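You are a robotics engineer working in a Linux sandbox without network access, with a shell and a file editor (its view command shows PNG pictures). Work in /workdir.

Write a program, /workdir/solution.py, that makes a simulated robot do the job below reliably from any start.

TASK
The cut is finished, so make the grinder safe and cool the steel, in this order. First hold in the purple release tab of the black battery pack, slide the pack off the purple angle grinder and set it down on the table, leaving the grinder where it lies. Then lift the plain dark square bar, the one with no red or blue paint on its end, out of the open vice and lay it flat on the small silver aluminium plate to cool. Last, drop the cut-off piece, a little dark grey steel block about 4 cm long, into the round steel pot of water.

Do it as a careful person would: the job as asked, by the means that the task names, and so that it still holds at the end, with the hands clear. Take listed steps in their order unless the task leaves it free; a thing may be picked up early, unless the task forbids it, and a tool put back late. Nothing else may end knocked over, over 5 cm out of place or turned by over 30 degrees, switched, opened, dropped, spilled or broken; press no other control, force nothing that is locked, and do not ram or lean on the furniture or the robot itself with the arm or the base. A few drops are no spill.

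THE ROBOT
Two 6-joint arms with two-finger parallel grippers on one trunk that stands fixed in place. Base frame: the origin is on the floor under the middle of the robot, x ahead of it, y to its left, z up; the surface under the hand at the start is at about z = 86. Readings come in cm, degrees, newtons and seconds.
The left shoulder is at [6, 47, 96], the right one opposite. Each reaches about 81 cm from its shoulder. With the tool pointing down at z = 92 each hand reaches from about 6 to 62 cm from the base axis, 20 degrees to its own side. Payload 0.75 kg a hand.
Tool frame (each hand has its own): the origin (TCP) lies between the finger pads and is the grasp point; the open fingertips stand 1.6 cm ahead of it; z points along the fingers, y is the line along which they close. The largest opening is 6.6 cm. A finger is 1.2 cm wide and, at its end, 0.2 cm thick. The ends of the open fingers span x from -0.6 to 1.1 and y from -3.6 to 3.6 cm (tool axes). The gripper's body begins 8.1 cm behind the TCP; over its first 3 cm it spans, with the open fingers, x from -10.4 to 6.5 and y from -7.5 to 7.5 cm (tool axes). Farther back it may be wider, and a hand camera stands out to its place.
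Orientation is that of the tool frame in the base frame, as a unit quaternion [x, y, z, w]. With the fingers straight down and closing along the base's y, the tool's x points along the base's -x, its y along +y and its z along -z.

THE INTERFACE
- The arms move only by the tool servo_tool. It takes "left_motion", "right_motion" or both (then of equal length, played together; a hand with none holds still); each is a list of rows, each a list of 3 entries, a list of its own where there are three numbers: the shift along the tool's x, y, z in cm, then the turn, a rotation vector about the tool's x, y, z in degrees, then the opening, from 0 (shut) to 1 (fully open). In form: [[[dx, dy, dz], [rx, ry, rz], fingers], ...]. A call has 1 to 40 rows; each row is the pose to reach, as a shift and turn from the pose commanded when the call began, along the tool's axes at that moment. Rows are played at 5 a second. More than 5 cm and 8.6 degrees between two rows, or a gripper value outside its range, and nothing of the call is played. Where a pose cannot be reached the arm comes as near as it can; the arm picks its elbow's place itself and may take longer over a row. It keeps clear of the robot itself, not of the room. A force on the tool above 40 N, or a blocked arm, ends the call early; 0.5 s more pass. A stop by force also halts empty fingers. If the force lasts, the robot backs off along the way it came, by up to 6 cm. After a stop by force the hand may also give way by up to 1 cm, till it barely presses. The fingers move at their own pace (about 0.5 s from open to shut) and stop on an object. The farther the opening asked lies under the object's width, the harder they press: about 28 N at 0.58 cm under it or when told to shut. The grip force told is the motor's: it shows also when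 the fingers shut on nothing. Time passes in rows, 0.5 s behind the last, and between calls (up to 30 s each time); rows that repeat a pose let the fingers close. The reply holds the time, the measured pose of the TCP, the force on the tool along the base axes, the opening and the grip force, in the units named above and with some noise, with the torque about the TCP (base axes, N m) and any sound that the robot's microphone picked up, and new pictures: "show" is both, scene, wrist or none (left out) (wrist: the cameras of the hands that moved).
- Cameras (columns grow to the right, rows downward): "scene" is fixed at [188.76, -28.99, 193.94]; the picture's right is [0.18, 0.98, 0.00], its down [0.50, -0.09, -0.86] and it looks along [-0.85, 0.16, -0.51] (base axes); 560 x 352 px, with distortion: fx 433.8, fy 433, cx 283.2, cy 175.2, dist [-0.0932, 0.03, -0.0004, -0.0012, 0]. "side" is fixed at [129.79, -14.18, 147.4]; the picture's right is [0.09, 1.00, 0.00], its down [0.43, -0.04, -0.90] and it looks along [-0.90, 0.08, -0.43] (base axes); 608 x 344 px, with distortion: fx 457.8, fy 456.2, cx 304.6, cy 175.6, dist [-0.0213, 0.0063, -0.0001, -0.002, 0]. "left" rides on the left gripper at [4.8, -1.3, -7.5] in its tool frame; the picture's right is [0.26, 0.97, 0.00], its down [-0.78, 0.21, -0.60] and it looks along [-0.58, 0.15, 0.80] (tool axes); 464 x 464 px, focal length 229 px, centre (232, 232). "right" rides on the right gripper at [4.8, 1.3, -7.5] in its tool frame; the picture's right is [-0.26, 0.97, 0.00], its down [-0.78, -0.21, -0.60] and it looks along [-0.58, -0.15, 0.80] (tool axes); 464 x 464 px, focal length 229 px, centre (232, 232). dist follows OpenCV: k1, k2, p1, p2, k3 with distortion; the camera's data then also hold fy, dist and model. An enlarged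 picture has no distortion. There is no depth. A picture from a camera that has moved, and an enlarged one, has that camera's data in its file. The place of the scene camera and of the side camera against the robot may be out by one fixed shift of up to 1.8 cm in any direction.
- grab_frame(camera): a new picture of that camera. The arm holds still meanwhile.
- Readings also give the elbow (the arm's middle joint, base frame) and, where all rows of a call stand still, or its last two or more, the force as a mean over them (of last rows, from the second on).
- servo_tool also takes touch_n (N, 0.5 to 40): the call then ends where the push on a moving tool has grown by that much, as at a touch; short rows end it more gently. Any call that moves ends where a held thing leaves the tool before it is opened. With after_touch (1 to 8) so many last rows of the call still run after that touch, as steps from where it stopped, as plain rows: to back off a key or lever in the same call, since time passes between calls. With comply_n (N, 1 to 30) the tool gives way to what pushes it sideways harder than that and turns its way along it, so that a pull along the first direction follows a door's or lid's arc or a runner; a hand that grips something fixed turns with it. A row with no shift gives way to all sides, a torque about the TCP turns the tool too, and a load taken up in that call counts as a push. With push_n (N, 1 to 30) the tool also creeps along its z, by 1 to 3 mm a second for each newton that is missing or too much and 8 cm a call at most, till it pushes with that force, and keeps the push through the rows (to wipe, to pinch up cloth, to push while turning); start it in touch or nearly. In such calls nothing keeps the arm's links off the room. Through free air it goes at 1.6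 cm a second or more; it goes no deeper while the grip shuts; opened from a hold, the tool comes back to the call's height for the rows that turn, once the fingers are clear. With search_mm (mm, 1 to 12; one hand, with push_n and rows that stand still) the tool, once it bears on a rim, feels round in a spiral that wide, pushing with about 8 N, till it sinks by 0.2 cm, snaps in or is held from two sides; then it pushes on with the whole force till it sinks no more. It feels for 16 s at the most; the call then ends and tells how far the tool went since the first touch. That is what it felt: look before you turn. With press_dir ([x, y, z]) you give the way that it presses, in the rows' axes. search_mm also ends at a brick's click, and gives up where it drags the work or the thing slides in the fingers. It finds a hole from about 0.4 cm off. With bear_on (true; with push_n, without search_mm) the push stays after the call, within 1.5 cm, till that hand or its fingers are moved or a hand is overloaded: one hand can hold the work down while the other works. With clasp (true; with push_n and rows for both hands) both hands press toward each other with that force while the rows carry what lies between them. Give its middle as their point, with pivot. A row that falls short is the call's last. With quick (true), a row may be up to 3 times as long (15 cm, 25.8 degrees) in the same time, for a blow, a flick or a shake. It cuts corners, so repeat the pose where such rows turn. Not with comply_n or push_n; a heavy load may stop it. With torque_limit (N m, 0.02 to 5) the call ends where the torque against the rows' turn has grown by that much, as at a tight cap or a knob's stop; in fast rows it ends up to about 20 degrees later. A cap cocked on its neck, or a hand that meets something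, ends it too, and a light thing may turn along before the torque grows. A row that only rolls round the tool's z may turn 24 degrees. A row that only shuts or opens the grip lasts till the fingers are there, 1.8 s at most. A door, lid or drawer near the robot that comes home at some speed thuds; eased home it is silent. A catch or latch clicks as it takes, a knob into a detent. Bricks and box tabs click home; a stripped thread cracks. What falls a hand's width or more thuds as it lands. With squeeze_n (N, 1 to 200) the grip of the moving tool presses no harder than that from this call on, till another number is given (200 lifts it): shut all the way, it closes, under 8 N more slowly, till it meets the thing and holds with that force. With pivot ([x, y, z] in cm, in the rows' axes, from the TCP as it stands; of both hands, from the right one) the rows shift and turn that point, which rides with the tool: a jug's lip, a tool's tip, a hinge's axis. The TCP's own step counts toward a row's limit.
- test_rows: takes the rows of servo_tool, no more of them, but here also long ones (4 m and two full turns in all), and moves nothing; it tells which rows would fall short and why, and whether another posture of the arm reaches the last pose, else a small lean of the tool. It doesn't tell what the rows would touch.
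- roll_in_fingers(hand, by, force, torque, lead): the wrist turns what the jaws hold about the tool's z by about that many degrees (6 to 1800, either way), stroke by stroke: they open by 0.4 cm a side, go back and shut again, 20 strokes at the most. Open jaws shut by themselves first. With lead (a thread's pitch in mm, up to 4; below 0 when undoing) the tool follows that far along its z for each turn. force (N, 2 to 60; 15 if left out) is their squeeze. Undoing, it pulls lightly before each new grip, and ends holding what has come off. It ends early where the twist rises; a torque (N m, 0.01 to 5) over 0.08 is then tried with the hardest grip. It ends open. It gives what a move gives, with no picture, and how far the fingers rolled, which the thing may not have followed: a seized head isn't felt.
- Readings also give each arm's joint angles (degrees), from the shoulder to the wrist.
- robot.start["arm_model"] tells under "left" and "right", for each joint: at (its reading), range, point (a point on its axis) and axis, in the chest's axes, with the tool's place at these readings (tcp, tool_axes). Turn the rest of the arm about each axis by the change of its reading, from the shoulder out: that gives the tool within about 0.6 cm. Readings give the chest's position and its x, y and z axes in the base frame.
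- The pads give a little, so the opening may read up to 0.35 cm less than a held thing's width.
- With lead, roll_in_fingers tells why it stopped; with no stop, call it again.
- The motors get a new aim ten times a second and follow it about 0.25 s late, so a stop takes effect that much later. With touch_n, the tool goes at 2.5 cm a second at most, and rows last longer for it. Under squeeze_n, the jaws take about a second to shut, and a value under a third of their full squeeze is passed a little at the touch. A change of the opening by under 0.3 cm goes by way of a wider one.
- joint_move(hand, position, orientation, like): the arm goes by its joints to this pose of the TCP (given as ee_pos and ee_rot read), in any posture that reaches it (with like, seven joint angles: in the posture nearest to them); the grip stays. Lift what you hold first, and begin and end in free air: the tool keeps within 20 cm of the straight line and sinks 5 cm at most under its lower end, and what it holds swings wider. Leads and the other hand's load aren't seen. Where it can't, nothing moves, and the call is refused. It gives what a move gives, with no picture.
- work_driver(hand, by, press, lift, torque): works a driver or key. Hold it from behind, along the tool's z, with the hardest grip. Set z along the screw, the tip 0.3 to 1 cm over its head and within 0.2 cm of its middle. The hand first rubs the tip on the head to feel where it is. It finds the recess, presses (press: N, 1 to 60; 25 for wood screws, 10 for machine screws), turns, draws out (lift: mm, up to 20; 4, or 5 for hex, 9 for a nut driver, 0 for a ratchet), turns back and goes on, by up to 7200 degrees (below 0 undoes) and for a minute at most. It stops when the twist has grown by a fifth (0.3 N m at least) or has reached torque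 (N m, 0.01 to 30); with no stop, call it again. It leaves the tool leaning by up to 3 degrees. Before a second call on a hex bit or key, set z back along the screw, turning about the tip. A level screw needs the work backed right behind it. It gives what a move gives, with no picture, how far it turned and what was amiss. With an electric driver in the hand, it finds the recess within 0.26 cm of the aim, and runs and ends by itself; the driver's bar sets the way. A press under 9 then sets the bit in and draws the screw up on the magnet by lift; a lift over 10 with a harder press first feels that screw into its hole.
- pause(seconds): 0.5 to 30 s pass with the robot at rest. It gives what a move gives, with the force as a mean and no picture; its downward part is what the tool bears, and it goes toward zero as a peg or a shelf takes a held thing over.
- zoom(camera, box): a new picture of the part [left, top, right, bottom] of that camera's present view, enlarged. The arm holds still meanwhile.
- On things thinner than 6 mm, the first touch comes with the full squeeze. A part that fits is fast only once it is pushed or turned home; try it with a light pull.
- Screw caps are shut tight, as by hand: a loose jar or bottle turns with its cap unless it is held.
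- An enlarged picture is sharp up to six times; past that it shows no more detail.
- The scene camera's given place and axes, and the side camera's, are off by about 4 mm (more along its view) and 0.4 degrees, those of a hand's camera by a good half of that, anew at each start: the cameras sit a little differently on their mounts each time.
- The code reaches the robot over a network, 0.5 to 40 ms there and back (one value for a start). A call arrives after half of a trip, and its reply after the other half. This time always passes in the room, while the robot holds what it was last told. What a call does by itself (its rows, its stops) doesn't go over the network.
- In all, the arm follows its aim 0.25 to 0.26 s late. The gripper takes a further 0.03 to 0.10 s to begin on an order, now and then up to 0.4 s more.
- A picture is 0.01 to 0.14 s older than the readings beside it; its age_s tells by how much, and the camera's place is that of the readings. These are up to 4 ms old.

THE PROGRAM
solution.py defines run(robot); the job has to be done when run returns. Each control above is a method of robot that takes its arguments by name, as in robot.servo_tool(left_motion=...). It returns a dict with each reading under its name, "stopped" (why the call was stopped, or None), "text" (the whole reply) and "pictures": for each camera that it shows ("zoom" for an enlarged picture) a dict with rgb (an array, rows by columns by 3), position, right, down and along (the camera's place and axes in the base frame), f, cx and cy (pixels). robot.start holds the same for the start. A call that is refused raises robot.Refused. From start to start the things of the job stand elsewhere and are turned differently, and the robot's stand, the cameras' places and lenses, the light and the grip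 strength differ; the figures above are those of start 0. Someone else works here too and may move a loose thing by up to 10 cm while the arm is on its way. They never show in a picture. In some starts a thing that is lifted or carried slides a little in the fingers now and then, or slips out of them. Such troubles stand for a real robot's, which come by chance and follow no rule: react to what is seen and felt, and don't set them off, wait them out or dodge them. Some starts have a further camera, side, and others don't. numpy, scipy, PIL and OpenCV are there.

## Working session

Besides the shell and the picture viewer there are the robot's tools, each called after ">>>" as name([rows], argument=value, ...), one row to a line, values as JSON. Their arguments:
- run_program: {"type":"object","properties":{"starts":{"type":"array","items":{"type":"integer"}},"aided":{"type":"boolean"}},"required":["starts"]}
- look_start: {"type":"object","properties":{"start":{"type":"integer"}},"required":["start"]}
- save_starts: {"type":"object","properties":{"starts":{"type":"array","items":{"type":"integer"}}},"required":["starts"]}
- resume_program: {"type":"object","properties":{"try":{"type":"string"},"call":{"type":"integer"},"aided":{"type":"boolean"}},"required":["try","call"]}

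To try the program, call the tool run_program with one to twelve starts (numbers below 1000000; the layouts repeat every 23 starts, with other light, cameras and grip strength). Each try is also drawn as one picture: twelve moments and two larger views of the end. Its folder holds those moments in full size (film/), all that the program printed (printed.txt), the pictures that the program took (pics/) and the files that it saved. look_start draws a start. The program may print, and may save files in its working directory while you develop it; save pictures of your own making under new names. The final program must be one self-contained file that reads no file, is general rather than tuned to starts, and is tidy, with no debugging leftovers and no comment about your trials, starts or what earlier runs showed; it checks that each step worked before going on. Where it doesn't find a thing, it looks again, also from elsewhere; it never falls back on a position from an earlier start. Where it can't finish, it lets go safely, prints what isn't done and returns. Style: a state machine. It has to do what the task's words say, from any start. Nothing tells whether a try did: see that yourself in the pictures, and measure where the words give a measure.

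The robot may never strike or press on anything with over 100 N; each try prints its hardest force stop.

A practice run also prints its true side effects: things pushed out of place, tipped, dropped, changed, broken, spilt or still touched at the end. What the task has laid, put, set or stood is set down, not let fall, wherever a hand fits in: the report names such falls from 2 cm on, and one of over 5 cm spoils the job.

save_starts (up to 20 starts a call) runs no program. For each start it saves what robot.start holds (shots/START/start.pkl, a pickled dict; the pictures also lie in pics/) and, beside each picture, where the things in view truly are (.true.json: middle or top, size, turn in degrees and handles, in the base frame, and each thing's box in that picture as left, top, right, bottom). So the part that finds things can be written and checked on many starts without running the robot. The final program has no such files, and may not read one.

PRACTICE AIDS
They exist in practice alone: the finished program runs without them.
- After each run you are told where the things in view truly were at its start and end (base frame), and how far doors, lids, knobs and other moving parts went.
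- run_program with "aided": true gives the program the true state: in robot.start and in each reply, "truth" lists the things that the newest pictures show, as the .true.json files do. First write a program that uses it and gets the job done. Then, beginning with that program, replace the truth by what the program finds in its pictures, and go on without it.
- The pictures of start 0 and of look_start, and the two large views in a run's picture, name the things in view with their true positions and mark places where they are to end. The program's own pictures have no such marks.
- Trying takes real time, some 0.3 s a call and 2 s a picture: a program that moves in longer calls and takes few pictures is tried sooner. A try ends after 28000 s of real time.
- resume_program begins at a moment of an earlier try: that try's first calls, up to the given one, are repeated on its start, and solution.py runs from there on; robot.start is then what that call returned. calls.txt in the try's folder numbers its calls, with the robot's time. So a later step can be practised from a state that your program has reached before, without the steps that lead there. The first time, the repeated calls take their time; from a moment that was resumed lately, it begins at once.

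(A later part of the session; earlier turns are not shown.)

```bash
cd /workdir && cat src/h_job.py
```

```text
# ---------------------------------------------------------------- the job

def on_pack(heading, x, z, lean):
    """The tool's pose in the pack's frame, given the point midway between its fingertips."""
    return backed_off(Pose((x, 0, z), rot(lean * Y) @ pointing(heading, 0)), TIPS)


def about(point, shift, turn):
    """A turn about a point, and a shift."""
    return Pose(point).moved(shift, turn) @ ~Pose(point)


class Job:
    """A state machine: each state is a method that does its part, checks it and gives the next state."""

    ATTEMPTS = 8

    def __init__(self, robot):
        self.robot = robot
        self.world = World({side: Arm(robot, side) for side in ("left", "right")})
        self.plan = Planner(self.world)
        self.eyes = Lookout(robot, self.world, self.plan)
        self.steps = [("the grinder, the vice and the pot are not all found", self.survey),
                      ("the pack is not off the grinder and set down on the table", self.find_pack),
                      ("the bar is not laid on the plate", self.find_bar),
                      ("the piece is not in the pot", self.find_piece)]
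        self.grip = None          # the grip in use
        self.failed = []          # the tool's poses for the grips that were begun since the last good one
        self.refuge = None        # the pose at which the load can safely be left
        self.resume = None        # the state that goes on with that load
        self.heading = None       # which way round the hand takes the pack
        self.spot = None          # where the pack is to stand
        self.piece_carried = False
        self.released = None      # where the piece was let go

    def run(self):
        state, entered = self.survey, Counter()
        while state:
            entered[len(self.steps), state] += 1
            if entered[len(self.steps), state] > self.ATTEMPTS:
                state = {self.give_up: self.finish, self.finish: None}.get(state, self.give_up)
                continue
            try:
                state = state()
            except Exception as trouble:          # whatever it is, the hand must not be left with its load
                print(f"{state.__name__}: {trouble}")
                if state not in (self.give_up, self.finish):
                    state = self.give_up if isinstance(trouble, Lost) else self.recover
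        for step, _ in self.steps:
            print("Not done:", step)

    def next_step(self):
        del self.steps[0]
        return self.steps[0][1] if self.steps else self.finish

    def survey(self):
        """Places what the fixed cameras show; the large things must be known, so that the arms can keep clear."""
        large = ["grinder with pack", "vice", "pot"]
        self.eyes.survey(large, ["bar", "plate", "piece"])
        for name in large:
            if name not in self.world:
                self.eyes.find(name)
        return self.next_step()

    # ---- taking hold and letting go

    def approach(self, name, arm, poses, within, wide=False):
        """Nears a thing through these poses, with a look at each; gives its small shift, or None if it has moved."""
        was, shift = self.world[name], Pose()
        for pose in poses:
            (self.eyes.go if pose is poses[0] else Arm.line)(arm, shift @ pose)
            self.eyes.look(arm, was.p if wide else None)
            plain = self.eyes.firm(name, wary=pose is poses[0])
            if not plain and not self.eyes.sees(name):
                raise Trouble(f"the {name} is no longer there")
            now, period = self.world[name], KINDS[name].period
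            turn = wrap(now.yaw - was.yaw, period) if period else 0
            if np.linalg.norm(now.p - was.p) > within or abs(turn) > 6 or not (plain or self.eyes.firm(name)):
                arm.line(shift @ poses[0])
                self.eyes.views = []
                return None
            shift = about(was.p, now.p - was.p, turn * Z)
        return shift

    def shut_on(self, name, at, slack):
        arm = self.grip.arm
        arm.grip(0)
        if abs(arm.width - self.grip.span) > slack:
            raise Trouble(f"the fingers shut to {arm.width:.1f} cm, which is no proper grip on the {name}")
        arm.load, self.refuge, self.failed = (name, ~self.grip.hold), at, []
        self.world.forget(name)

    def holding(self):
        return bool(self.grip and self.grip.arm.load) and self.grip.arm.width > self.grip.span - 0.7

    def check_load(self):
        if not self.holding():
            raise Trouble("the load has left the fingers")

    def let_go(self, floor=0.0):
        """Opens the fingers, notes where their load is to be looked for, and draws the hand up."""
        arm = self.grip.arm
        if arm.load:
            name, pose = arm.load[0], arm.pose @ arm.load[1]
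            self.world.put(name, placed(*pose.p[:2], TABLE + floor, pose.yaw))
            if not self.holding():
                self.world.forget(name)
        arm.grip(self.grip.opening)
        arm.load, self.resume, self.eyes.views = None, None, []
        way = arm.straight(arm.pose, backed_off(arm.pose, 5), 0.8)
        if way and arm.pose.p[2] < TABLE + 16:
            arm.follow(way)

    def set_down(self, pose, floor=0.0):
        self.check_load()
        self.grip.arm.lower(pose)
        self.let_go(floor)

    def take_stick(self, name, slant, delivery, then):
        """Grips the bar or the piece and lifts it; False if it is seen to have moved on the way there."""
        for _ in range(3):
            grip = self.plan.stick_grip(name, self.eyes.nearest(self.world[name].p), slant, delivery, self.failed)
            if not grip:
                raise Trouble(f"there is no way to grip the {name}")
            if not self.eyes.study(grip.arm, self.world[name].p):
                break
        self.grip, arm, at = grip, grip.arm, self.world[name]
        arm.opening = grip.opening
        self.failed.append(at @ grip.hold)
        shift = self.approach(name, arm, [backed_off(at @ grip.hold, by) for by in (HOVER, 3)], 1.0)
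        if not shift:
            return False
        pose = shift @ at @ grip.hold
        arm.settle(backed_off(pose, 3))
        arm.line(pose, 0.5)
        arm.settle(pose, 0.25, 1)
        if np.linalg.norm(arm.pose.p - pose.p) > 0.7:
            raise Trouble(f"the fingers did not get round the {name}")
        self.shut_on(name, shift @ at, 0.45)
        self.resume = then
        arm.line(raised(arm.pose, 3), 0.5)
        self.check_load()
        arm.line(backed_off(arm.pose, 4))
        return True

    def carry_over(self, name, planned, short_of):
        """Brings the load to the plate or the pot; gives the pose to leave it at, or None if that has moved."""
        self.eyes.find(name)
        _, pose = planned()
        if not pose:
            raise Trouble(f"there is no way to bring the load to the {name}")
        shift = self.approach(name, self.grip.arm, [short_of(pose, by) for by in (HOVER, 2.5)], 1.5, wide=True)
        return shift and shift @ pose

    # ---- the pack

    def standing_pack(self):
        """The pack's pose on the grinder, and the name of the thing by which that is known."""
        if "pack" in self.world:
            return self.world["pack"], "pack"
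        return self.world["grinder with pack"] @ PACK_SEAT, "grinder with pack"

    def find_pack(self):
        if "grinder" in self.world:
            return self.check_pack
        self.eyes.find("grinder with pack")
        return self.plan_pack

    def plan_pack(self):
        seat, _ = self.standing_pack()
        for arm, heading in product(self.eyes.nearest(seat.p), (90, -90)):
            grip = Grip(arm, on_pack(heading, -0.2, 8.05, 10), 5.5, WIDEST)
            if self.plan.strain(arm, [raised(seat @ grip.hold, up) for up in (0, 10)]) < BARRED:
                self.eyes.study(arm, seat.p)
                self.grip, self.heading, self.spot = grip, heading, self.plan.pack_spot(grip, seat, self.eyes.views)
                if self.spot:
                    return self.grip_pack
        raise Trouble("there is no way to take the pack off and set it down")

    def grip_pack(self):
        """Sets one fingertip on the grinder's foot and the other behind the tab, then pinches the tab in."""
        arm, (seat, name) = self.grip.arm, self.standing_pack()
        arm.opening = WIDEST
        shift = self.approach(name, arm, [seat @ on_pack(self.heading, -0.28, height, 0) for height in (17, 12)], 1.5)
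        if not shift:
            return self.find_pack
        seat = shift @ seat
        arm.settle(seat @ on_pack(self.heading, -0.28, 11.3, 0), 0.12, 4)
        astride = seat @ on_pack(self.heading, -0.28, 9, 0)
        arm.line(astride, 0.5)
        if arm.pose.p[2] > astride.p[2] + 0.5:
            raise Trouble("a finger has met the top of the pack")
        arm.line(raised(seat @ self.grip.hold, -0.35), 0.3, free=False)
        self.shut_on("pack", seat, 0.25)
        if name in self.world:
            self.world.put("grinder", self.world[name])
            self.world.forget(name)
        self.resume = self.free_pack
        return self.free_pack

    def latched(self):
        """The pack pops as it comes free and snaps as it latches."""
        return self.grip.arm.heard.rfind("pop") <= self.grip.arm.heard.rfind("snap")

    def free_pack(self):
        """Levers the pack over its detent; the front fingertip holds the grinder down, and a push adds to the grip."""
        levers = [about(FULCRUM, (push, 0, -0.55), lean * Y) for push in (0.7, 1.3) for lean in range(0, 13, 3)]
        while self.latched():
            if not levers:
                self.resume = None
                raise Trouble("the pack does not come free")
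            self.grip.arm.line(self.refuge @ levers.pop(0) @ self.grip.hold, 0.5, free=False)
        self.resume = self.slide_pack
        return self.slide_pack

    def slide_pack(self):
        arm = self.grip.arm
        arm.line(raised(self.refuge @ self.grip.hold, 3), 0.3)
        self.check_load()
        self.eyes.look(arm, self.refuge.p)
        tiltings = [self.world["grinder"] @ about(15 * X, 0, tilt * Y) for tilt in (0, 3, 4, 5, 6)]
        lying, *tipped = (self.world.share(self.eyes.views, "grinder", pose) for pose in tiltings)
        if self.latched() or max(tipped) > lying + 0.05:
            arm.heard, self.resume = "", None
            raise Trouble("the pack still hangs on the grinder")
        arm.line(raised(self.refuge @ self.grip.hold, 9.5), 0.6)
        self.refuge, self.resume = self.spot, self.set_pack
        return self.set_pack

    def set_pack(self):
        arm, pose = self.grip.arm, self.spot @ self.grip.hold
        arm.line(Pose((*pose.p[:2], arm.pose.p[2]), pose.R))
        arm.line(raised(pose, 3))
        self.set_down(pose)
        return self.check_pack

    def check_pack(self):
        try:
            self.eyes.find("pack", looks=3)
        except Lost:
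            print("The pack is off the grinder, but is not seen on the table")
            return self.next_step()
        self.eyes.find("grinder")
        pack, seat = self.world["pack"], self.world["grinder"] @ PACK_SEAT
        on_grinder = np.linalg.norm(pack.p - seat.p) < 4 or pack.p[2] > TABLE + 0.3
        return self.plan_pack if on_grinder and pack.R[2, 2] > 0.5 else self.next_step()

    # ---- the bar

    def find_bar(self):
        self.eyes.find("plate")
        self.eyes.find("bar")
        return self.grip_bar

    def grip_bar(self):
        return self.lay_bar if self.take_stick("bar", 35, self.plan.laying, self.lay_bar) else self.find_bar

    def lay_bar(self):
        pose = self.carry_over("plate", lambda: self.plan.laying(self.grip, self.eyes.views), raised)
        if not pose:
            return self.lay_bar
        self.set_down(pose, FLOORS["plate"])
        return self.check_bar

    def check_bar(self):
        self.eyes.find("bar")
        self.eyes.find("plate")
        off = (~self.world["plate"])(self.world["bar"].p)
        if np.any(np.abs(off[:2]) > KINDS["plate"].size[:2] / 4):
            raise Trouble("the bar does not lie over the middle of the plate")
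        return self.next_step()

    # ---- the piece

    def find_piece(self):
        if "pot" not in self.world:
            self.eyes.find("pot")
        if self.piece_carried:
            return self.check_piece
        self.eyes.find("piece")
        return self.grip_piece

    def grip_piece(self):
        dropping = lru_cache(self.plan.dropping)
        taken = self.take_stick("piece", 0, lambda grip: dropping(grip.arm, grip.span), self.drop_piece)
        return self.drop_piece if taken else self.find_piece

    def drop_piece(self):
        self.grip, self.piece_carried = self.grip._replace(opening=self.grip.span + 1.2), True
        pose = self.carry_over("pot", lambda: self.plan.dropping(self.grip.arm, self.grip.span), backed_off)
        if not pose:
            return self.drop_piece
        self.grip.arm.line(pose)
        self.check_load()
        self.released = self.grip.arm.pose.p
        self.let_go()
        return self.check_piece

    def check_piece(self):
        if self.eyes.sees_in_pot():
            return self.next_step()
        if self.released is not None and np.linalg.norm((self.released - self.world["pot"].p)[:2]) < 3:
            print("The piece was let go inside the pot, but does not show under the water")
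            return self.next_step()
        self.eyes.find("piece")
        self.piece_carried = False
        return self.grip_piece

    # ---- when things go wrong, and the end

    def leave_load(self):
        """Sets down whatever the hand still holds, and frees the hand."""
        if not self.holding():
            return self.let_go()
        arm, pose = self.grip.arm, self.refuge @ self.grip.hold
        if np.linalg.norm((arm.pose.p - pose.p)[:2]) > 2:
            self.eyes.go(arm, raised(pose, 3))
        self.set_down(pose, self.refuge.p[2] - TABLE)

    def recover(self):
        """Goes on with a load that is still held; otherwise takes the step up again from its beginning."""
        self.eyes.views = []
        if self.holding() and self.resume:
            return self.resume
        if self.grip:
            self.leave_load()
        return self.steps[0][1]

    def give_up(self):
        if self.grip:
            self.leave_load()
        return self.finish

    def finish(self):
        for arm in self.eyes.arms:
            self.eyes.park(arm)


def run(robot):
    Job(robot).run()
```

>>> run_program(starts=[220,221,222])

```text
start 220: the program ran to its end; ended at 438 s after 254 calls; force stops 0; side effects: none; picture: runs/047_start220/film.png
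truly, at the start (base frame, cm): angle grinder middle [52.4, -24.7, 90.8], turned 0.0 degrees; square steel bar middle [47.6, 2.5, 95.1], turned 90.0 degrees; aluminium coupon middle [58.5, 34.2, 86.2], turned 68.0 degrees; steel sample middle [36.0, 9.5, 86.6], turned 161.0 degrees; quench pot middle [33.0, 0.0, 92.5], turned 90.0 degrees; battery release tab middle [35.5, -20.5, 96.2], turned to -0.0 degrees (shut 0.0, open 14.0); battery pack middle [38.3, -20.5, 92.1], turned 0.0 degrees; vice jaw middle [54.0, 0.0, 92.5], slid to 3.0 (shut 0.0, open 3.2)
truly, at the end (base frame, cm): angle grinder middle [55.3, -24.6, 90.8], turned 1.0 degrees; square steel bar middle [47.6, 2.5, 95.1], turned 90.0 degrees; aluminium coupon middle [58.5, 34.2, 86.2], turned 68.0 degrees; steel sample middle [36.0, 9.5, 86.6], turned 161.0 degrees; quench pot middle [33.0, 0.0, 92.5], turned 90.0 degrees; battery release tab middle [38.3, -20.8, 96.2], turned to -0.0 degrees (shut 0.0, open 14.0); ear defenders middle [40.0, 70.0, 90.1], turned 90.0 degrees; battery pack middle [41.0, -20.7, 92.1], turned 1.0 degrees
truly, parts that move: battery release tab turns from 0 (shut) to 14 (open) degrees: -0 at the start, -0 to 14 on the way, -0 at the end; vice jaw slides from 0 (shut) to 32 (open) mm: 30 at the start, 30 to 30 on the way, 30 at the end; grinder switch slides from 0 (shut) to 12 (open) mm: 0 at the start, 0 to 0 on the way, 0 at the end; cut-off disc turns from 0 (shut) to 360 (open) degrees: 0 at the start, 0 to 0 on the way, 0 at the end; vice screw handle turns from 0 (shut) to 2880 (open) degrees: 2700 at the start, 2700 to 2700 on the way, 2700 at the end
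free_pack: the pack does not come free
free_pack: the pack does not come free
free_pack: the pack does not come free
free_pack: the pack does not come free
free_pack: the pack does not come free
free_pack: the pack does not come free
free_pack: the pack does not come free
free_pack: the pack does not come free
Not done: the pack is not off the grinder and set down on the table
Not done: the bar is not laid on the plate
Not done: the piece is not in the pot

start 221: the program ran to its end; ended at 259 s after 128 calls; force stops 3, the hardest at 40 N; side effects: none; picture: runs/047_start221/film.png
truly, at the start (base frame, cm): angle grinder middle [52.4, -24.7, 90.8], turned 0.0 degrees; square steel bar middle [47.6, 2.5, 95.1], turned 90.0 degrees; aluminium coupon middle [49.0, 19.1, 86.2], turned -37.0 degrees; steel sample middle [30.0, 9.9, 86.6], turned -120.0 degrees; quench pot middle [33.0, 0.0, 92.5], turned 90.0 degrees; battery release tab middle [35.5, -20.5, 96.2], turned to -0.0 degrees (shut 0.0, open 14.0); battery pack middle [38.3, -20.5, 92.1], turned 0.0 degrees; grinder switch middle [54.6, -23.9, 89.6], slid to 0.0 (shut 0.0, open 1.2); ear defenders middle [40.0, 70.0, 90.1], turned 90.0 degrees; vice jaw middle [54.0, 0.0, 92.5], slid to 3.0 (shut 0.0, open 3.2); cut-off disc middle [65.4, -20.5, 94.3], turned to 0.0 degrees (shut 0.0, open 360.0)
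truly, at the end (base frame, cm): angle grinder middle [52.8, -24.6, 90.8], turned 0.0 degrees; square steel bar middle [49.7, 19.2, 87.0], turned 142.0 degrees; aluminium coupon middle [49.6, 19.3, 86.2], turned -39.0 degrees; steel sample middle [35.8, -2.1, 87.0], turned 154.0 degrees; quench pot middle [33.0, 0.0, 92.5], turned 90.0 degrees; battery release tab middle [36.8, -33.5, 95.3], turned to -0.0 degrees (shut 0.0, open 14.0); battery pack middle [39.6, -33.5, 91.2], turned 0.0 degrees; ear defenders middle [40.0, 70.0, 90.1], turned 90.0 degrees
truly, parts that move: battery release tab turns from 0 (shut) to 14 (open) degrees: -0 at the start, -0 to 14 on the way, -0 at the end; grinder switch slides from 0 (shut) to 12 (open) mm: 0 at the start, 0 to 0 on the way, 0 at the end; vice jaw slides from 0 (shut) to 32 (open) mm: 30 at the start, 30 to 30 on the way, 30 at the end; cut-off disc turns from 0 (shut) to 360 (open) degrees: 0 at the start, 0 to 0 on the way, 0 at the end; vice screw handle turns from 0 (shut) to 2880 (open) degrees: 2700 at the start, 2700 to 2700 on the way, 2700 at the end
lay_bar: stopped in row 10 (left hand): the force on the tool passed its limit at 40 N (the readings are from after the stop); the commanded pose is now the measured one
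lay_bar: stopped in row 3 (left hand): the force on the tool passed its limit at 40 N (the readings are from after the stop); the commanded pose is now the measured one
lay_bar: stopped in row 3 (left hand): the force on the tool passed its limit at 40 N (the readings are from after the stop); the commanded pose is now the measured one

start 222: the program ran to its end; ended at 239 s after 122 calls; force stops 0; side effects: none; picture: runs/047_start222/film.png
truly, at the start (base frame, cm): angle grinder middle [52.4, -24.7, 90.8], turned 0.0 degrees; square steel bar middle [47.6, 2.5, 95.1], turned 90.0 degrees; aluminium coupon middle [60.9, 27.0, 86.2], turned 179.0 degrees; steel sample middle [43.8, 17.7, 86.6], turned -163.0 degrees; quench pot middle [33.0, 0.0, 92.5], turned 90.0 degrees; battery release tab middle [35.5, -20.5, 96.2], turned to -0.0 degrees (shut 0.0, open 14.0); battery pack middle [38.3, -20.5, 92.1], turned 0.0 degrees; vice jaw middle [54.0, 0.0, 92.5], slid to 3.0 (shut 0.0, open 3.2)
truly, at the end (base frame, cm): angle grinder middle [52.8, -24.6, 90.8], turned 0.0 degrees; square steel bar middle [61.6, 26.7, 87.0], turned 177.0 degrees; aluminium coupon middle [61.1, 26.9, 86.2], turned 179.0 degrees; steel sample middle [33.2, 0.1, 87.0], turned 168.0 degrees; quench pot middle [33.0, 0.0, 92.5], turned 90.0 degrees; battery release tab middle [33.7, -33.4, 95.3], turned to -0.0 degrees (shut 0.0, open 14.0); battery pack middle [36.5, -33.4, 91.2], turned 0.0 degrees; ear defenders middle [40.0, 70.0, 90.1], turned 90.0 degrees
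truly, parts that move: battery release tab turns from 0 (shut) to 14 (open) degrees: -0 at the start, -0 to 14 on the way, -0 at the end; vice jaw slides from 0 (shut) to 32 (open) mm: 30 at the start, 30 to 30 on the way, 30 at the end; cut-off disc turns from 0 (shut) to 360 (open) degrees: 0 at the start, 0 to 0 on the way, 0 at the end; vice screw handle turns from 0 (shut) to 2880 (open) degrees: 2700 at the start, 2700 to 2700 on the way, 2700 at the end; grinder switch slides from 0 (shut) to 12 (open) mm: 0 at the start, 0 to 0 on the way, 0 at the end
```

View /workdir/runs/047_start220/film.png

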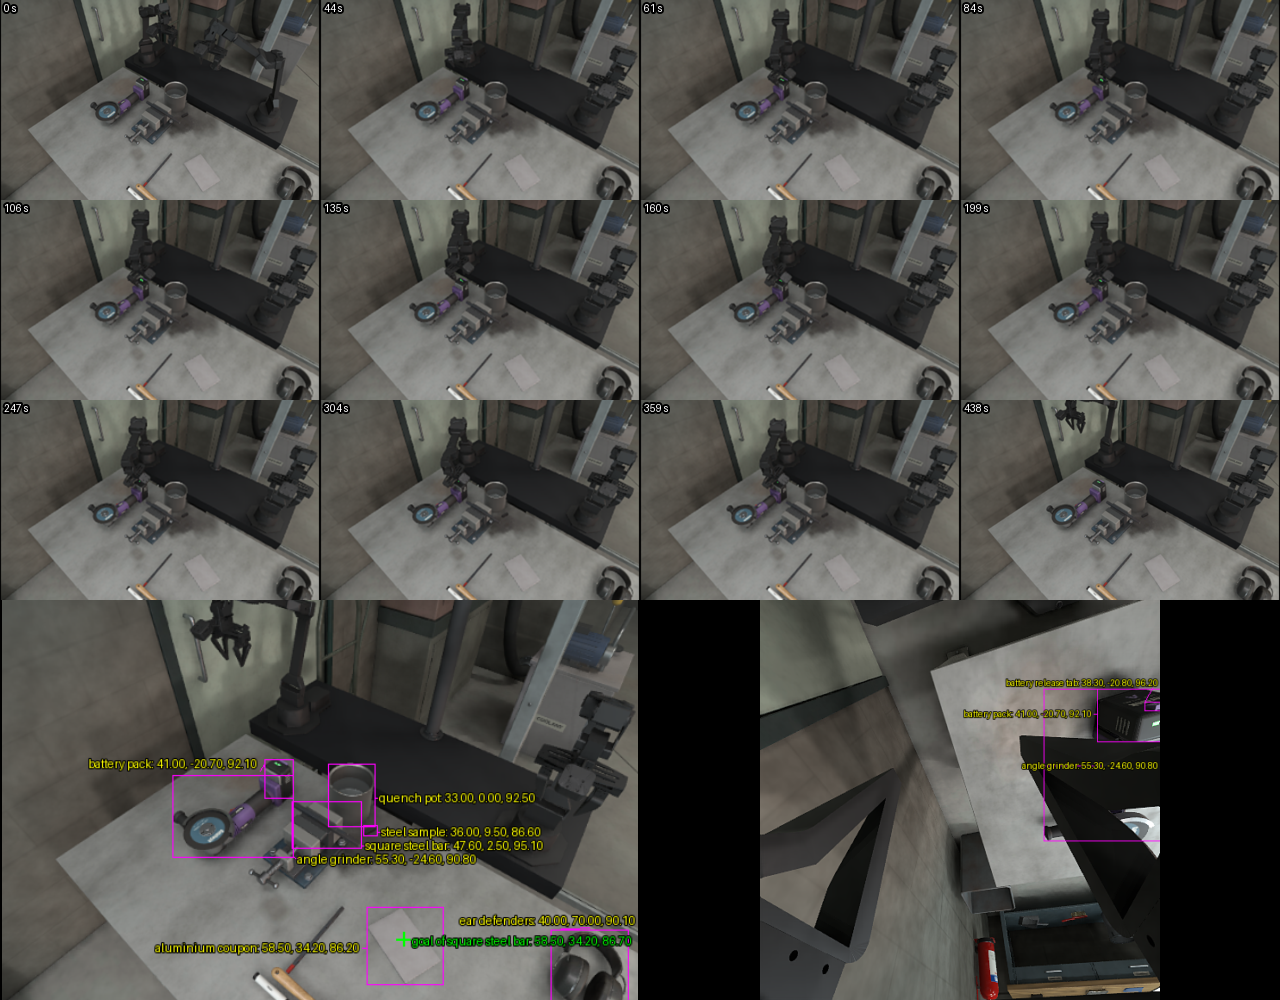

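```bash
cd /workdir && ls runs/047_start220 runs/047_start220/pics | head -80; head -c 5000 runs/047_start220/calls.txt; cat src/d_arm.py
```

```text
runs/047_start220:
calls.txt
film
film.png
pics
printed.txt
solution.py

runs/047_start220/pics:
000_left.json
000_left.png
000_right.json
000_right.png
000_scene.json
000_scene.png
000_side.json
000_side.png
001_zoom.json
001_zoom.png
002_zoom.json
002_zoom.png
003_zoom.json
003_zoom.png
004_zoom.json
004_zoom.png
005_zoom.json
005_zoom.png
007_zoom.json
007_zoom.png
013_zoom.json
013_zoom.png
014_zoom.json
014_zoom.png
015_right.json
015_right.png
019_zoom.json
019_zoom.png
020_zoom.json
020_zoom.png
021_right.json
021_right.png
024_right.json
024_right.png
026_right.json
026_right.png
055_zoom.json
055_zoom.png
056_zoom.json
056_zoom.png
058_right.json
058_right.png
061_right.json
061_right.png
091_zoom.json
091_zoom.png
092_zoom.json
092_zoom.png
094_right.json
094_right.png
096_right.json
096_right.png
124_zoom.json
124_zoom.png
125_zoom.json
125_zoom.png
126_zoom.json
126_zoom.png
127_zoom.json
127_zoom.png
129_right.json
129_right.png
131_right.json
131_right.png
157_zoom.json
157_zoom.png
158_zoom.json
158_zoom.png
160_right.json
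160_right.png
162_right.json
1 0.1 s zoom
2 0.4 s zoom
3 0.8 s zoom
4 1.1 s zoom
5 22.6 s zoom
6 22.9 s zoom
7 30.3 s servo_tool
8 32.4 s servo_tool
9 35.8 s servo_tool
10 35.9 s zoom
11 36.2 s zoom
12 36.5 s grab_frame
13 43.9 s servo_tool
14 45.4 s servo_tool
15 45.4 s zoom
16 45.6 s zoom
17 46.0 s grab_frame
18 49.7 s servo_tool
19 49.7 s grab_frame
20 52.3 s servo_tool
21 52.4 s grab_frame
22 54.0 s servo_tool
23 55.2 s servo_tool
24 57.1 s servo_tool
25 60.6 s servo_tool
26 62.5 s servo_tool
27 63.9 s servo_tool
28 65.4 s servo_tool
29 66.9 s servo_tool
30 68.5 s servo_tool
31 70.0 s servo_tool
32 72.9 s servo_tool
33 74.4 s servo_tool
34 76.0 s servo_tool
35 77.5 s servo_tool
36 79.0 s servo_tool
37 81.9 s servo_tool
38 83.1 s servo_tool
39 84.2 s servo_tool
40 85.3 s servo_tool
41 87.2 s servo_tool
42 89.5 s servo_tool
43 89.6 s zoom
44 89.8 s zoom
45 92.7 s servo_tool
46 92.7 s grab_frame
47 95.3 s servo_tool
48 95.3 s grab_frame
49 97.0 s servo_tool
50 98.2 s servo_tool
51 99.3 s servo_tool
52 100.4 s servo_tool
53 102.3 s servo_tool
54 105.9 s servo_tool
55 107.8 s servo_tool
56 109.1 s servo_tool
57 110.6 s servo_tool
58 112.2 s servo_tool
59 113.7 s servo_tool
60 115.2 s servo_tool
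61 118.1 s servo_tool
62 119.7 s servo_tool
63 121.2 s servo_tool
64 122.7 s servo_tool
65 124.2 s servo_tool
66 127.2 s servo_tool
67 128.3 s servo_tool
68 129.5 s servo_tool
69 130.6 s servo_tool
70 132.5 s servo_tool
71 134.9 s servo_tool
72 134.9 s zoom
73 135.1 s zoom
74 138.2 s servo_tool
75 138.2 s grab_frame
76 140.9 s servo_tool
77 140.9 s grab_frame
78 142.6 s servo_tool
79 143.7 s servo_tool
80 144.8 s servo_tool
81 146.8 s servo_tool
82 150.5 s servo_tool
83 152.4 s servo_tool
84 153.7 s servo_tool
85 155.2 s servo_tool
86 156.8 s servo_tool
87 158.3 s servo_tool
88 159.8 s servo_tool
89 162.8 s servo_tool
90 164.3 s servo_tool
91 165.8 s servo_tool
92 167.3 s servo_tool
93 168.8 s servo_tool
94 171.8 s servo_tool
95 172.9 s servo_tool
96 174.0 s servo_tool
97 175.1 s servo_tool
98 177.1 s servo_tool
99 179.4 s servo_tool
100 179.4 s zoom
101 179.6 s zoom
102 180.7 s zoom
103 180.9 s zoom
104 183.8 s servo_tool
105 183.8 s grab_frame
106 186.0 s servo_tool
107 186.0 s grab_frame
108 187.8 s servo_tool
109 188.9 s servo_tool
110 190.9 s servo_tool
111 194.6 s servo_tool
112 196.5 s servo_tool
113 197.9 s servo_tool
114 199.4 s servo_tool
115 200.9 s servo_tool
116 202.4 s servo_tool
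117 204.0 s servo_tool
118 206.9 s servo_tool
119 208.4 s servo_tool
120 209.9 s servo_tool
121 211.4 s servo_tool
122 213.0 s servo_tool
123 215.9 s servo_tool
124 217.0 s servo_tool
125 218.2 s servo_tool
126 219.3 s servo_tool
127 221.0 s servo_tool
128 223.3 s servo_tool
129 223.3 s zoom
130 223.5 s zoom
131 226.5 s servo_tool
132 226.5 s grab_frame
133 229.1 s servo_tool
134 229.1 s grab_frame
135 230.9 s servo_tool
136 232.0 s servo_tool
137 233.9 s servo_tool
138 237.4 s servo_tool
139 239.4 s servo_tool
140 240.7 s servo_tool
141 242.2 s servo_tool
142 243.7 s servo_tool
143 245.2 s servo_tool
144 246.8 s servo_tool
145 249.7 s servo_tool
146 251.2 s servo_tool
147 252.7 s servo_tool
148 254.3 s servo_tool
149 255.8 s servo_tool
150 258.7 s servo_tool
151 259.8 s servo_tool
152 261.0 s servo_tool
153 262.1 s servo_tool
154 263.8 s servo_tool
155 266.1 s servo_tool
156 266.1 s zoom
157 266.3 s zoom
158 267.3 s zoom
159 267.6 s zoom
160 273.2 s servo_tool
161 273.2 s zoom
162 273.4 s zoom
163 273.6 s grab_frame
164 283.9 s servo_tool
165 283.9 s grab_frame
166 286.6 s servo_tool
167 286.6 s grab_frame
168 288.2 s servo_tool
169 289.3 s servo_tool
170 291.2 s servo_tool
171 295.0 s servo_tool
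172 296.9 s servo_tool
173 298.2 s servo_tool
174 299.8 s servo_tool
175 301.3 s servo_tool
176 302.8 s servo_tool
177 304.3 s servo_tool
178 307.3 s servo_tool
179 308.8 s servo_tool
180 310.3 s servo_tool
181 311.8 s servo_tool
182 313.4 s servo_tool
183 316.3 s servo_tool
184 317.4 s servo_tool
185 318.5 s servo_tool
186 319.7 s servo_tool
187 321.6 s servo_tool
188 323.9 s servo_tool
189 323.9 s zoom
190 324.1 s zoom
191 327.0 s servo_tool
192 327.1 s grab_frame
193 329.7 s servo_tool
194 329.7 s grab_frame
195 331.5 s servo_tool
196 332.6 s servo_tool
197 333.7 s servo_tool
198 334.9 s servo_tool
199 336.8 s servo_tool
200 340.5 s servo_tool
201 342.4 s servo_tool
202 343.7 s servo_tool
203 345.3 s servo_tool
204 346.8 s servo_tool
205 348.3 s servo_tool
206 349.8 s servo_tool
207 352.8 s servo_tool
208 354.3 s servo_tool
209 355.8 s servo_tool
210 357.3 s servo_tool
211 358.9 s servo_tool
212 361.8 s servo_tool
213 362.9 s servo_tool
214 364.0 s servo_tool
215 365.2 s servo_tool
216 366.9 s servo_tool
217 369.2 s servo_tool
218 369.2 s zoom
219 369.5 s zoom
220 370.5 s zoom
221 370.7 s zoom
222 376.4 s servo_tool
223 376.4 s zoom
224 376.6 s zoom
225 376.9 s grab_frame
226 387.7 s servo_tool
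227 387.7 s grab_frame
228 390.3 s servo_tool
229 390.3 s grab_frame
230 392.1 s servo_tool
231 393.2 s servo_tool
232 394.3 s servo_tool
233 396.2 s servo_tool
234 400.# ---------------------------------------------------------------- an arm

TIPS = 1.6                    # how far the fingertips stand ahead of the TCP
WIDEST = 6.6
EYE = vec(4.8, 0, -7.5)       # about where the hand camera is, in the tool's frame
FINGER_SECTIONS = {TIPS: ((0.6, 0), (0.6, 0.25)), -4.6: ((2.8, 0.4), (1.7, 2.2)), -8.1: ((2.2, -0.3), (2, 2.6))}
FINGER = np.array([(x * side, y, z) for z, section in FINGER_SECTIONS.items() for side in (-1, 1) for x, y in section])
HOUSING = [lump(-8.1, (-2.8, 2.8), (-7.5, 7.5), -11.3),
           lump(-9.4, (-11.1, -6), (-2.2, 2.2), -13.6),
           lump(-11, (-7, 2.8), (-2.6, 2.6), -14),
           lump(-14, (-2.8, 2.8), (-2.8, 2.8), -22),
           lump(-7.3, (2.8, 6.5), (-2.4, 2.4), -10)]


def fingers(opening):
    """The fingers as lumps in the tool's frame."""
    return [(FINGER[first:first + 8] + opening / 2 * Y) * (1, side, 1) for side in (-1, 1) for first in (0, 4)]


@lru_cache
def hand_points(opening):
    return np.vstack([fill(part, 1) for part in fingers(opening)] + [fill(part, 2) for part in HOUSING])


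class Trouble(Exception):
    """A step did not go as planned."""


class Lost(Trouble):
    """A thing was sought everywhere in vain."""


class Arm:
    """Moves one hand to true poses, allowing for the joints' offsets, sag and friction."""

    def __init__(self, robot, side):
        self.robot, self.side = robot, side
        model = robot.start["arm_model"][side]
        chest = Pose(robot.start["chest position"], np.array(robot.start["chest axes"]).T)
        self.used = [i for i, (lo, hi) in enumerate(model["range"]) if hi > lo]
        self.home = np.array(model["at"])[self.used]
        self.limits = np.array(model["range"])[self.used]
        self.points = chest(model["point"])[self.used]
        self.axes = unit(np.array(model["axis"])[self.used] @ chest.R.T)
        self.tool = chest @ Pose(model["tcp"], Rotation.from_matrix(np.array(model["tool_axes"]).T).as_matrix())
        self.shoulder = self.points[1]
        self.offset = np.zeros(6)         # true joint angles less the readings
        self.opening = WIDEST             # what the fingers are told
        self.load = None                  # the held thing's name, and its pose in the tool's frame
        self.heard = ""
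        self.read(robot.start)
        self.goal, self.play = self.q, np.zeros(6)

    def read(self, reply):
        self.q = np.array(reply[self.side + "_joint angles"])[self.used]
        self.width = reply[self.side + "_gripper_width"]

    # ---- kinematics

    def links(self, q):
        frames = [Pose()]
        for axis, point, turn in zip(self.axes, self.points, q - self.home):
            R = rot(axis * turn)
            frames.append(frames[-1] @ Pose(point - R @ point, R))
        return frames

    def fk(self, q):
        return self.links(q)[-1] @ self.tool

    @property
    def pose(self):
        return self.fk(self.q + self.offset)

    def hinges(self, q):
        """Each joint's axis and a point on it."""
        return [(frame.R @ axis, frame(point)) for frame, axis, point in zip(self.links(q), self.axes, self.points)]

    def ik(self, pose, stretch=0.98):
        """The readings that put the tool truly at `pose`, elbow up; None if there are none."""
        a, (_, shoulder, elbow, _, wrist, _) = self.axes, self.points
        aim = (pose @ ~self.tool)(wrist) - shoulder
        upper, fore = elbow - shoulder, wrist - elbow
        cos = (aim @ aim - upper @ upper - fore @ fore) / (2 * np.linalg.norm(upper) * np.linalg.norm(fore))
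        if abs(cos) > stretch:
            return None
        d = np.zeros(6)
        d[0] = angle_about(a[0], np.cross(a[1], Z), aim)
        d[2] = np.degrees(np.arccos(cos)) - angle_about(a[2], upper, fore)
        d[1] = angle_about(a[1], upper + rot(a[2] * d[2]) @ fore, rot(-a[0] * d[0]) @ aim)
        rest = (rot(a[0] * d[0]) @ rot(a[1] * d[1]) @ rot(a[2] * d[2])).T @ pose.R @ self.tool.R.T
        roll = rest @ a[5]
        d[3] = angle_about(a[3], a[5], roll)
        d[4] = angle_about(a[4], a[5], rot(-a[3] * d[3]) @ roll)
        d[5] = angle_about(a[5], a[4], (rot(a[3] * d[3]) @ rot(a[4] * d[4])).T @ rest @ a[4])
        q = wrap(self.home + d - self.offset)
        return q if np.all((q > self.limits[:, 0] + 2) & (q < self.limits[:, 1] - 2)) and q[4] > 10 else None

    def easy_ik(self, pose):
        """As ik, but only for postures that leave room to move about."""
        q = self.ik(pose, 0.92)
        roomy = q is not None and np.all((q > self.limits[:, 0] + 10) & (q < self.limits[:, 1] - 8))
        return q if roomy and q[4] > 22 and abs(q[3]) < 80 else None

    # ---- its shape

    def limbs(self, q):
        """The upper arm and the forearm as lumps in the base frame."""
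        _, (axis, shoulder), (_, elbow), _, (_, wrist), _ = self.hinges(q + self.offset)
        return [Pose(a, np.c_[np.cross(axis, unit(b - a)), axis, unit(b - a)])(
            lump(-3, (-thick, thick), (-thick, thick), np.linalg.norm(b - a) + 3))
            for a, b, thick in ((shoulder, elbow, 5.5), (elbow, wrist, 3.5))]

    def held(self):
        return [self.load[1](bounds(self.load[0]))] if self.load else []

    def body(self, q):
        """Points through the forearm, the hand and its load."""
        hand = np.vstack([hand_points(self.opening)] + [fill(part) for part in self.held()])
        return np.vstack([self.fk(q + self.offset)(hand), fill(self.limbs(q)[1], 5)])

    # ---- motion

    def give(self, q):
        """How far each joint sags at `q`, and how far friction holds it back from there."""
        out = np.linalg.norm((self.links(q)[4](self.points[4]) - self.shoulder)[:2])
        return vec(0, 0.6 + 0.024 * out, 0.45, 0, 0, 0), vec(0.15, 0.05 + 0.023 * out, 0.48, 0.25, 0.25, 0.2)

    def follow(self, path, free=True, hold=2):
        """Plays joint goals. A `free` move is one through air, so where it ends tells how the joints sag."""
        back = ~self.fk(self.goal - self.give(self.goal)[0] + self.play)
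        previous, rows = self.q if free else self.goal, []
        for q in path:
            sag, friction = self.give(q)
            self.play = np.clip(self.play + 10 * (q - previous), -friction, friction)
            step, previous = back @ self.fk(q - sag + self.play), q
            rows.append([step.p.tolist(), rotvec(step.R).tolist(), self.opening / WIDEST])
        reply = self.robot.servo_tool(**{self.side + "_motion": rows + rows[-1:] * hold})
        self.read(reply)
        self.heard += str(reply.get("heard", ""))
        self.goal = self.q if free or reply["stopped"] else path[-1]
        self.play = sag if reply["stopped"] else np.clip(self.play + path[-1] - self.goal, -friction, friction)
        if reply["stopped"]:
            raise Trouble(reply["stopped"])

    def straight(self, start, end, step):
        """Joint goals along the straight line between two poses; None if it leaves the arm's reach."""
        shift, turn = end.p - start.p, rotvec(end.R @ start.R.T)
        count = min(int(max(np.linalg.norm(shift), np.linalg.norm(turn) / 2.5) / step) + 1, 36)
        path = [self.ik(start.moved(shift * k / count, turn * k / count)) for k in range(1, count + 1)]
        return None if any(q is None for q in path) else path

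    def line(self, end, step=1.2, free=True):
        path = self.straight(self.pose if free else self.fk(self.goal + self.offset), end, step)
        if path is None:
            raise Trouble("a pose is out of reach")
        self.follow(path, free)

    def settle(self, pose, within=0.2, tries=3):
        for _ in range(tries):
            if np.linalg.norm(self.pose.p - pose.p) > within:
                self.line(pose)

    def swing(self, corners):
        """Goes by the joints through the given readings."""
        path = [self.q]
        for q in corners:
            start, end = self.fk(path[-1]), self.fk(q)
            count = int(max(np.abs((q - path[-1]) / (2, 2, 3, 4, 4, 5)).max(), np.linalg.norm(end.p - start.p) / 2.2,
                            np.linalg.norm(rotvec(end.R @ start.R.T)) / 5)) + 1
            path += list(np.linspace(path[-1], q, count + 1)[1:])
        for first in range(1, len(path), 24):
            self.follow(path[first:first + 24])

    def grip(self, opening):
        """Opens or shuts the fingers where the hand is."""
        self.opening = opening
        self.follow([self.goal], free=False, hold=5)

    def lower(self, pose):
        """Goes down past `pose` until something bears the hand up, then stops pressing."""
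        self.line(pose.moved(1.0 * Z), 0.5)
        start = self.pose
        for depth in np.arange(0.35, 3, 0.35):
            self.line(start.moved(-depth * Z), free=False)
            if self.pose.p[2] - (start.p[2] - depth) > 0.55:
                return self.follow([self.q])
        raise Trouble("nothing bore the load where it was to be set down")
```

```bash
cd /workdir && ls; cat build.sh; cat src/tail.py 2>/dev/null || cat tail.py; cat brief.py; cat tr.py; ls src
```

```text
__pycache__
arm0.py
brief.py
build.sh
calib.py
dev.py
dumptruth.py
e1.py
e10.py
e11.py
e12.py
e13.py
e14.py
e2.py
e3.py
e4.py
e5.py
e6.py
e7.py
e8.py
e9.py
errmodel.py
exp.sh
explib.py
final_043.py
fingers.py
fit0.pkl
fit1.pkl
fitdev.py
fitdims.py
fitgive.py
hook1.py
hook2.py
hook3.py
hook4.py
kin.py
lib.py
model0.py
mont.py
off.py
pics
reach.py
rect.py
replay.py
runs
sfm.py
shots
showlog.py
solution.py
src
src_bak_040
src_bak_041
start0
sub.py
t1.py
t10.py
t10a.txt
t10b.txt
t11.py
t12.py
t13.py
t14.py
t15.py
t16.py
t17.py
t18.py
t19.py
t2.py
t3.py
t4.py
t5.py
t6.py
t7.py
t8.py
t9.py
tail.py
tau.py
tr.py
v
#!/bin/bash
cd /workdir; cat src/[a-z]_*.py > solution.py; [ "$1" = final ] || cat tail.py >> solution.py; python -m py_compile solution.py


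# ======================= development only
import pickle, time, traceback
np.set_printoptions(precision=2, suppress=True, linewidth=220)
_out = open('out.txt', 'w'); _T = {}; _LOG = []; _N = [0]; _t0 = time.time(); _print = print
def say(*a):
    _out.write(' '.join(f'{x:.2f}' if isinstance(x, float) else str(x) for x in a) + '\n'); _out.flush()
def print(*a):
    say('PRINT', *a); _print(*a)
def _pack(r):
    r = dict(r); r['pictures'] = {k: dict(p, rgb=cv2.imencode('.png', p['rgb'])[1]) for k, p in r.get('pictures', {}).items()}; return r
class _Spy:
    def __init__(s, robot):
        s.r = robot; s.Refused = robot.Refused; s.start = robot.start; _LOG.append(('start', {}, _pack(s.start))); s.note(s.start)
    def note(s, r):
        for t in r.get('truth', []): _T[t['name']] = t
    def __getattr__(s, n):
        def f(**k):
            if time.time() - _t0 > 3000: raise RuntimeError('dev time limit')
            r = getattr(s.r, n)(**k); _LOG.append((n, k, _pack(r))); s.note(r); s.last = r
            if r.get('stopped') or r.get('heard'): say('   !', len(_LOG) - 1, r.get('stopped'), r.get('heard'))
            return r
        return f
def _true(n):
    m = {'bar': 'square steel bar', 'plate': 'aluminium coupon', 'piece': 'steel sample', 'pot': 'quench pot', 'pack': 'battery pack'}
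    if n in m and m[n] in _T: t = _T[m[n]]; return placed(*t['centre'], t['yaw'])
    if n.startswith('grinder') and 'cut-off disc' in _T: c = _T['cut-off disc']['centre']; return placed(c[0] - 13.1, c[1], 86, _T.get('angle grinder', {}).get('yaw', 0))
    if n == 'vice' and 'vice jaw' in _T: c = _T['vice jaw']['centre']; return placed(c[0] - 1.7, c[1], 86, 0)
def _err(n, p):
    t = _true(n)
    return np.r_[p.p[:2], p.yaw] if t is None else np.r_[(p.p - t.p)[:2], wrap(p.yaw - t.yaw, KINDS[n].period or 1e-6)]
def _wrap(cls, name, after):
    f = getattr(cls, name)
    def g(s, *a, **k):
        r = f(s, *a, **k); after(s, r, *a, **k); return r
    g.__name__ = name; setattr(cls, name, g)
def _draw(W, view):
    im = (255 * (view.rgb[..., ::-1] / 255.) ** .7).astype('u1').copy()
    cs, _ = cv2.findContours(view.open, cv2.RETR_LIST, cv2.CHAIN_APPROX_SIMPLE); cv2.drawContours(im, cs, -1, (255, 128, 0), 1)
    for u in view.project(W.marks(view, list(W.anchors), 9).points): cv2.circle(im, tuple(map(int, u * 16)), 10, (0, 255, 255), -1, cv2.LINE_AA, 4)
    cv2.putText(im, f'{_N[0]} {view.camera}', (5, 18), 0, .6, (0, 0, 255), 2); cv2.imwrite(f'o{_N[0]:03d}.jpg', im); _N[0] += 1
def _took(s, r, views):
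    for v in views:
        say(f'   view {_N[0]} call {len(_LOG) - 1}', v.camera, ' '.join(f'{n[:5]} {a:.2f}/{b:.0f}' for n, (a, b) in s.world.support([v], list(s.world.anchors)).items()),
            *((s.world.arms[v.camera].offset, s.world.doubt(s.world.arms[v.camera])) if v.camera in s.world.arms else ())); _draw(s.world, v)
def _moved(s, r, end, *a, **k):
    rp = s.robot.last
    say('      line', len(_LOG) - 1, end.p, 'err', s.pose.p - end.p, rotvec(s.pose.R @ end.R.T), 'F', np.array(rp[s.side + '_contact_force']), 'w', s.width)
_wrap(Lookout, 'take_in', _took)
_wrap(Lookout, 'leads', lambda s, r, n, *a, **k: say('   leads', n, *[f'{x:.2f}{_err(n, p)}' for x, p in r[:1] + [e for e in r if np.linalg.norm(e[1].p - r[0][1].p) > 2.5][:2]]))
_wrap(Lookout, 'sees', lambda s, r, n, *a, **k: say('   sees', n, r, *((float(s.world.share(s.views, n, s.world[n])), _err(n, s.world[n])) if n in s.world else ())))
_wrap(Lookout, 'go', lambda s, r, arm, p: say('   go', arm.side, p.p, 'z', p.R[:, 2], 'q', arm.q.round(), 'err', arm.pose.p - p.p))
_wrap(Arm, 'line', _moved)
_wrap(Arm, 'grip', lambda s, r, o: say('      grip', o, s.width))
_wrap(Planner, 'route', lambda s, r, arm, g: len(r) > 1 and say('   raised', arm.fk(r[0]).p - arm.fk(arm.q).p, arm.fk(r[1]).p - arm.fk(g).p))
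_wrap(Planner, 'stick_grip', lambda s, r, *a: say('   grip', r and (r.arm.side, r.hold.p, r.hold.R[:, 2], r.hold.R[:, 0], r.opening)))
_wrap(Lookout, 'firm', lambda s, r, n, **k: n in s.world and s.views and say('   firm', n, r, float(s.world.share(s.views, n, s.world[n])), float(s.world.suspicion(s.views, n, s.world[n])), _err(n, s.world[n])))
_wrap(Job, 'let_go', lambda s, r, *a: say('   let go'))
_wrap(Job, 'check_load', lambda s, r: say('   held', [(n[:8], _T[n]['centre'], _T[n]['tilt']) for n in ('battery pack', 'square steel bar', 'steel sample') if n in _T and s.grip.arm.load[0] in n.replace('sample', 'piece')]))
_wrap(World, 'pot_floor', lambda s, r, v: say('   pot floor', float(r.max())))
def _state(n):
    f = getattr(Job, n)
    def g(s):
        say(f'== {n} call {len(_LOG) - 1} t {time.time() - _t0:.0f}'); return f(s)
    g.__name__ = n; setattr(Job, n, g)
for _n in [n for n in vars(Job) if n.split('_')[0] in ('survey', 'find', 'grip', 'plan', 'free', 'slide', 'set', 'lay', 'drop', 'recover', 'give', 'finish', 'check') and n not in ('check_load', 'set_down')]: _state(_n)
def run(robot):
    try: Job(_Spy(robot)).run()
    except Exception: say(traceback.format_exc()); _print(traceback.format_exc()[-600:])
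    say(f'END t {time.time() - _t0:.0f}'); pickle.dump(_LOG, open('log.pkl', 'wb'))
import sys,glob,re
for a in sys.argv[1:]:
  for d in sorted(glob.glob(f'/workdir/runs/{a}*')):
    L=open(d+'/out.txt').read().split('\n'); o=[]; F=0
    for l in L:
        if l.startswith('=='): o.append(l.split()[1]+':'+l.split()[3])
        elif l.startswith(('PRINT','END','Trace')) or 'Error' in l: o.append('['+l[:130]+']')
        elif l.startswith('   !'): o.append('('+re.sub(r'stopped in row \d+ \(\w+ hand\): | None','',l[5:])[:70]+')')
        m=re.search(r' F \[([^\]]*)\]',l)
        if m: F=max(F,sum(float(x)**2 for x in m.group(1).split())**.5)
    print(d.split('/')[-1],f'F{F:.0f}',' '.join(o))
import pickle,sys,glob
L=pickle.load(open(sorted(glob.glob(f'/workdir/runs/{sys.argv[1]}*'))[0]+'/log.pkl','rb')); last={}
for i,(n,k,r) in enumerate(L):
    for t in r.get('truth',[]):
        if any(w in t['name'] for w in sys.argv[2:]):
            s=(t['centre'],t.get('yaw'),t.get('tilt'))
            if last.get(t['name'])!=s: print(i,n,r.get('clock'),t['name'],*s)
            last[t['name']]=s
a_geom.py
b_things.py
c_vision.py
d_arm.py
e_world.py
f_plan.py
g_look.py
h_job.py
```

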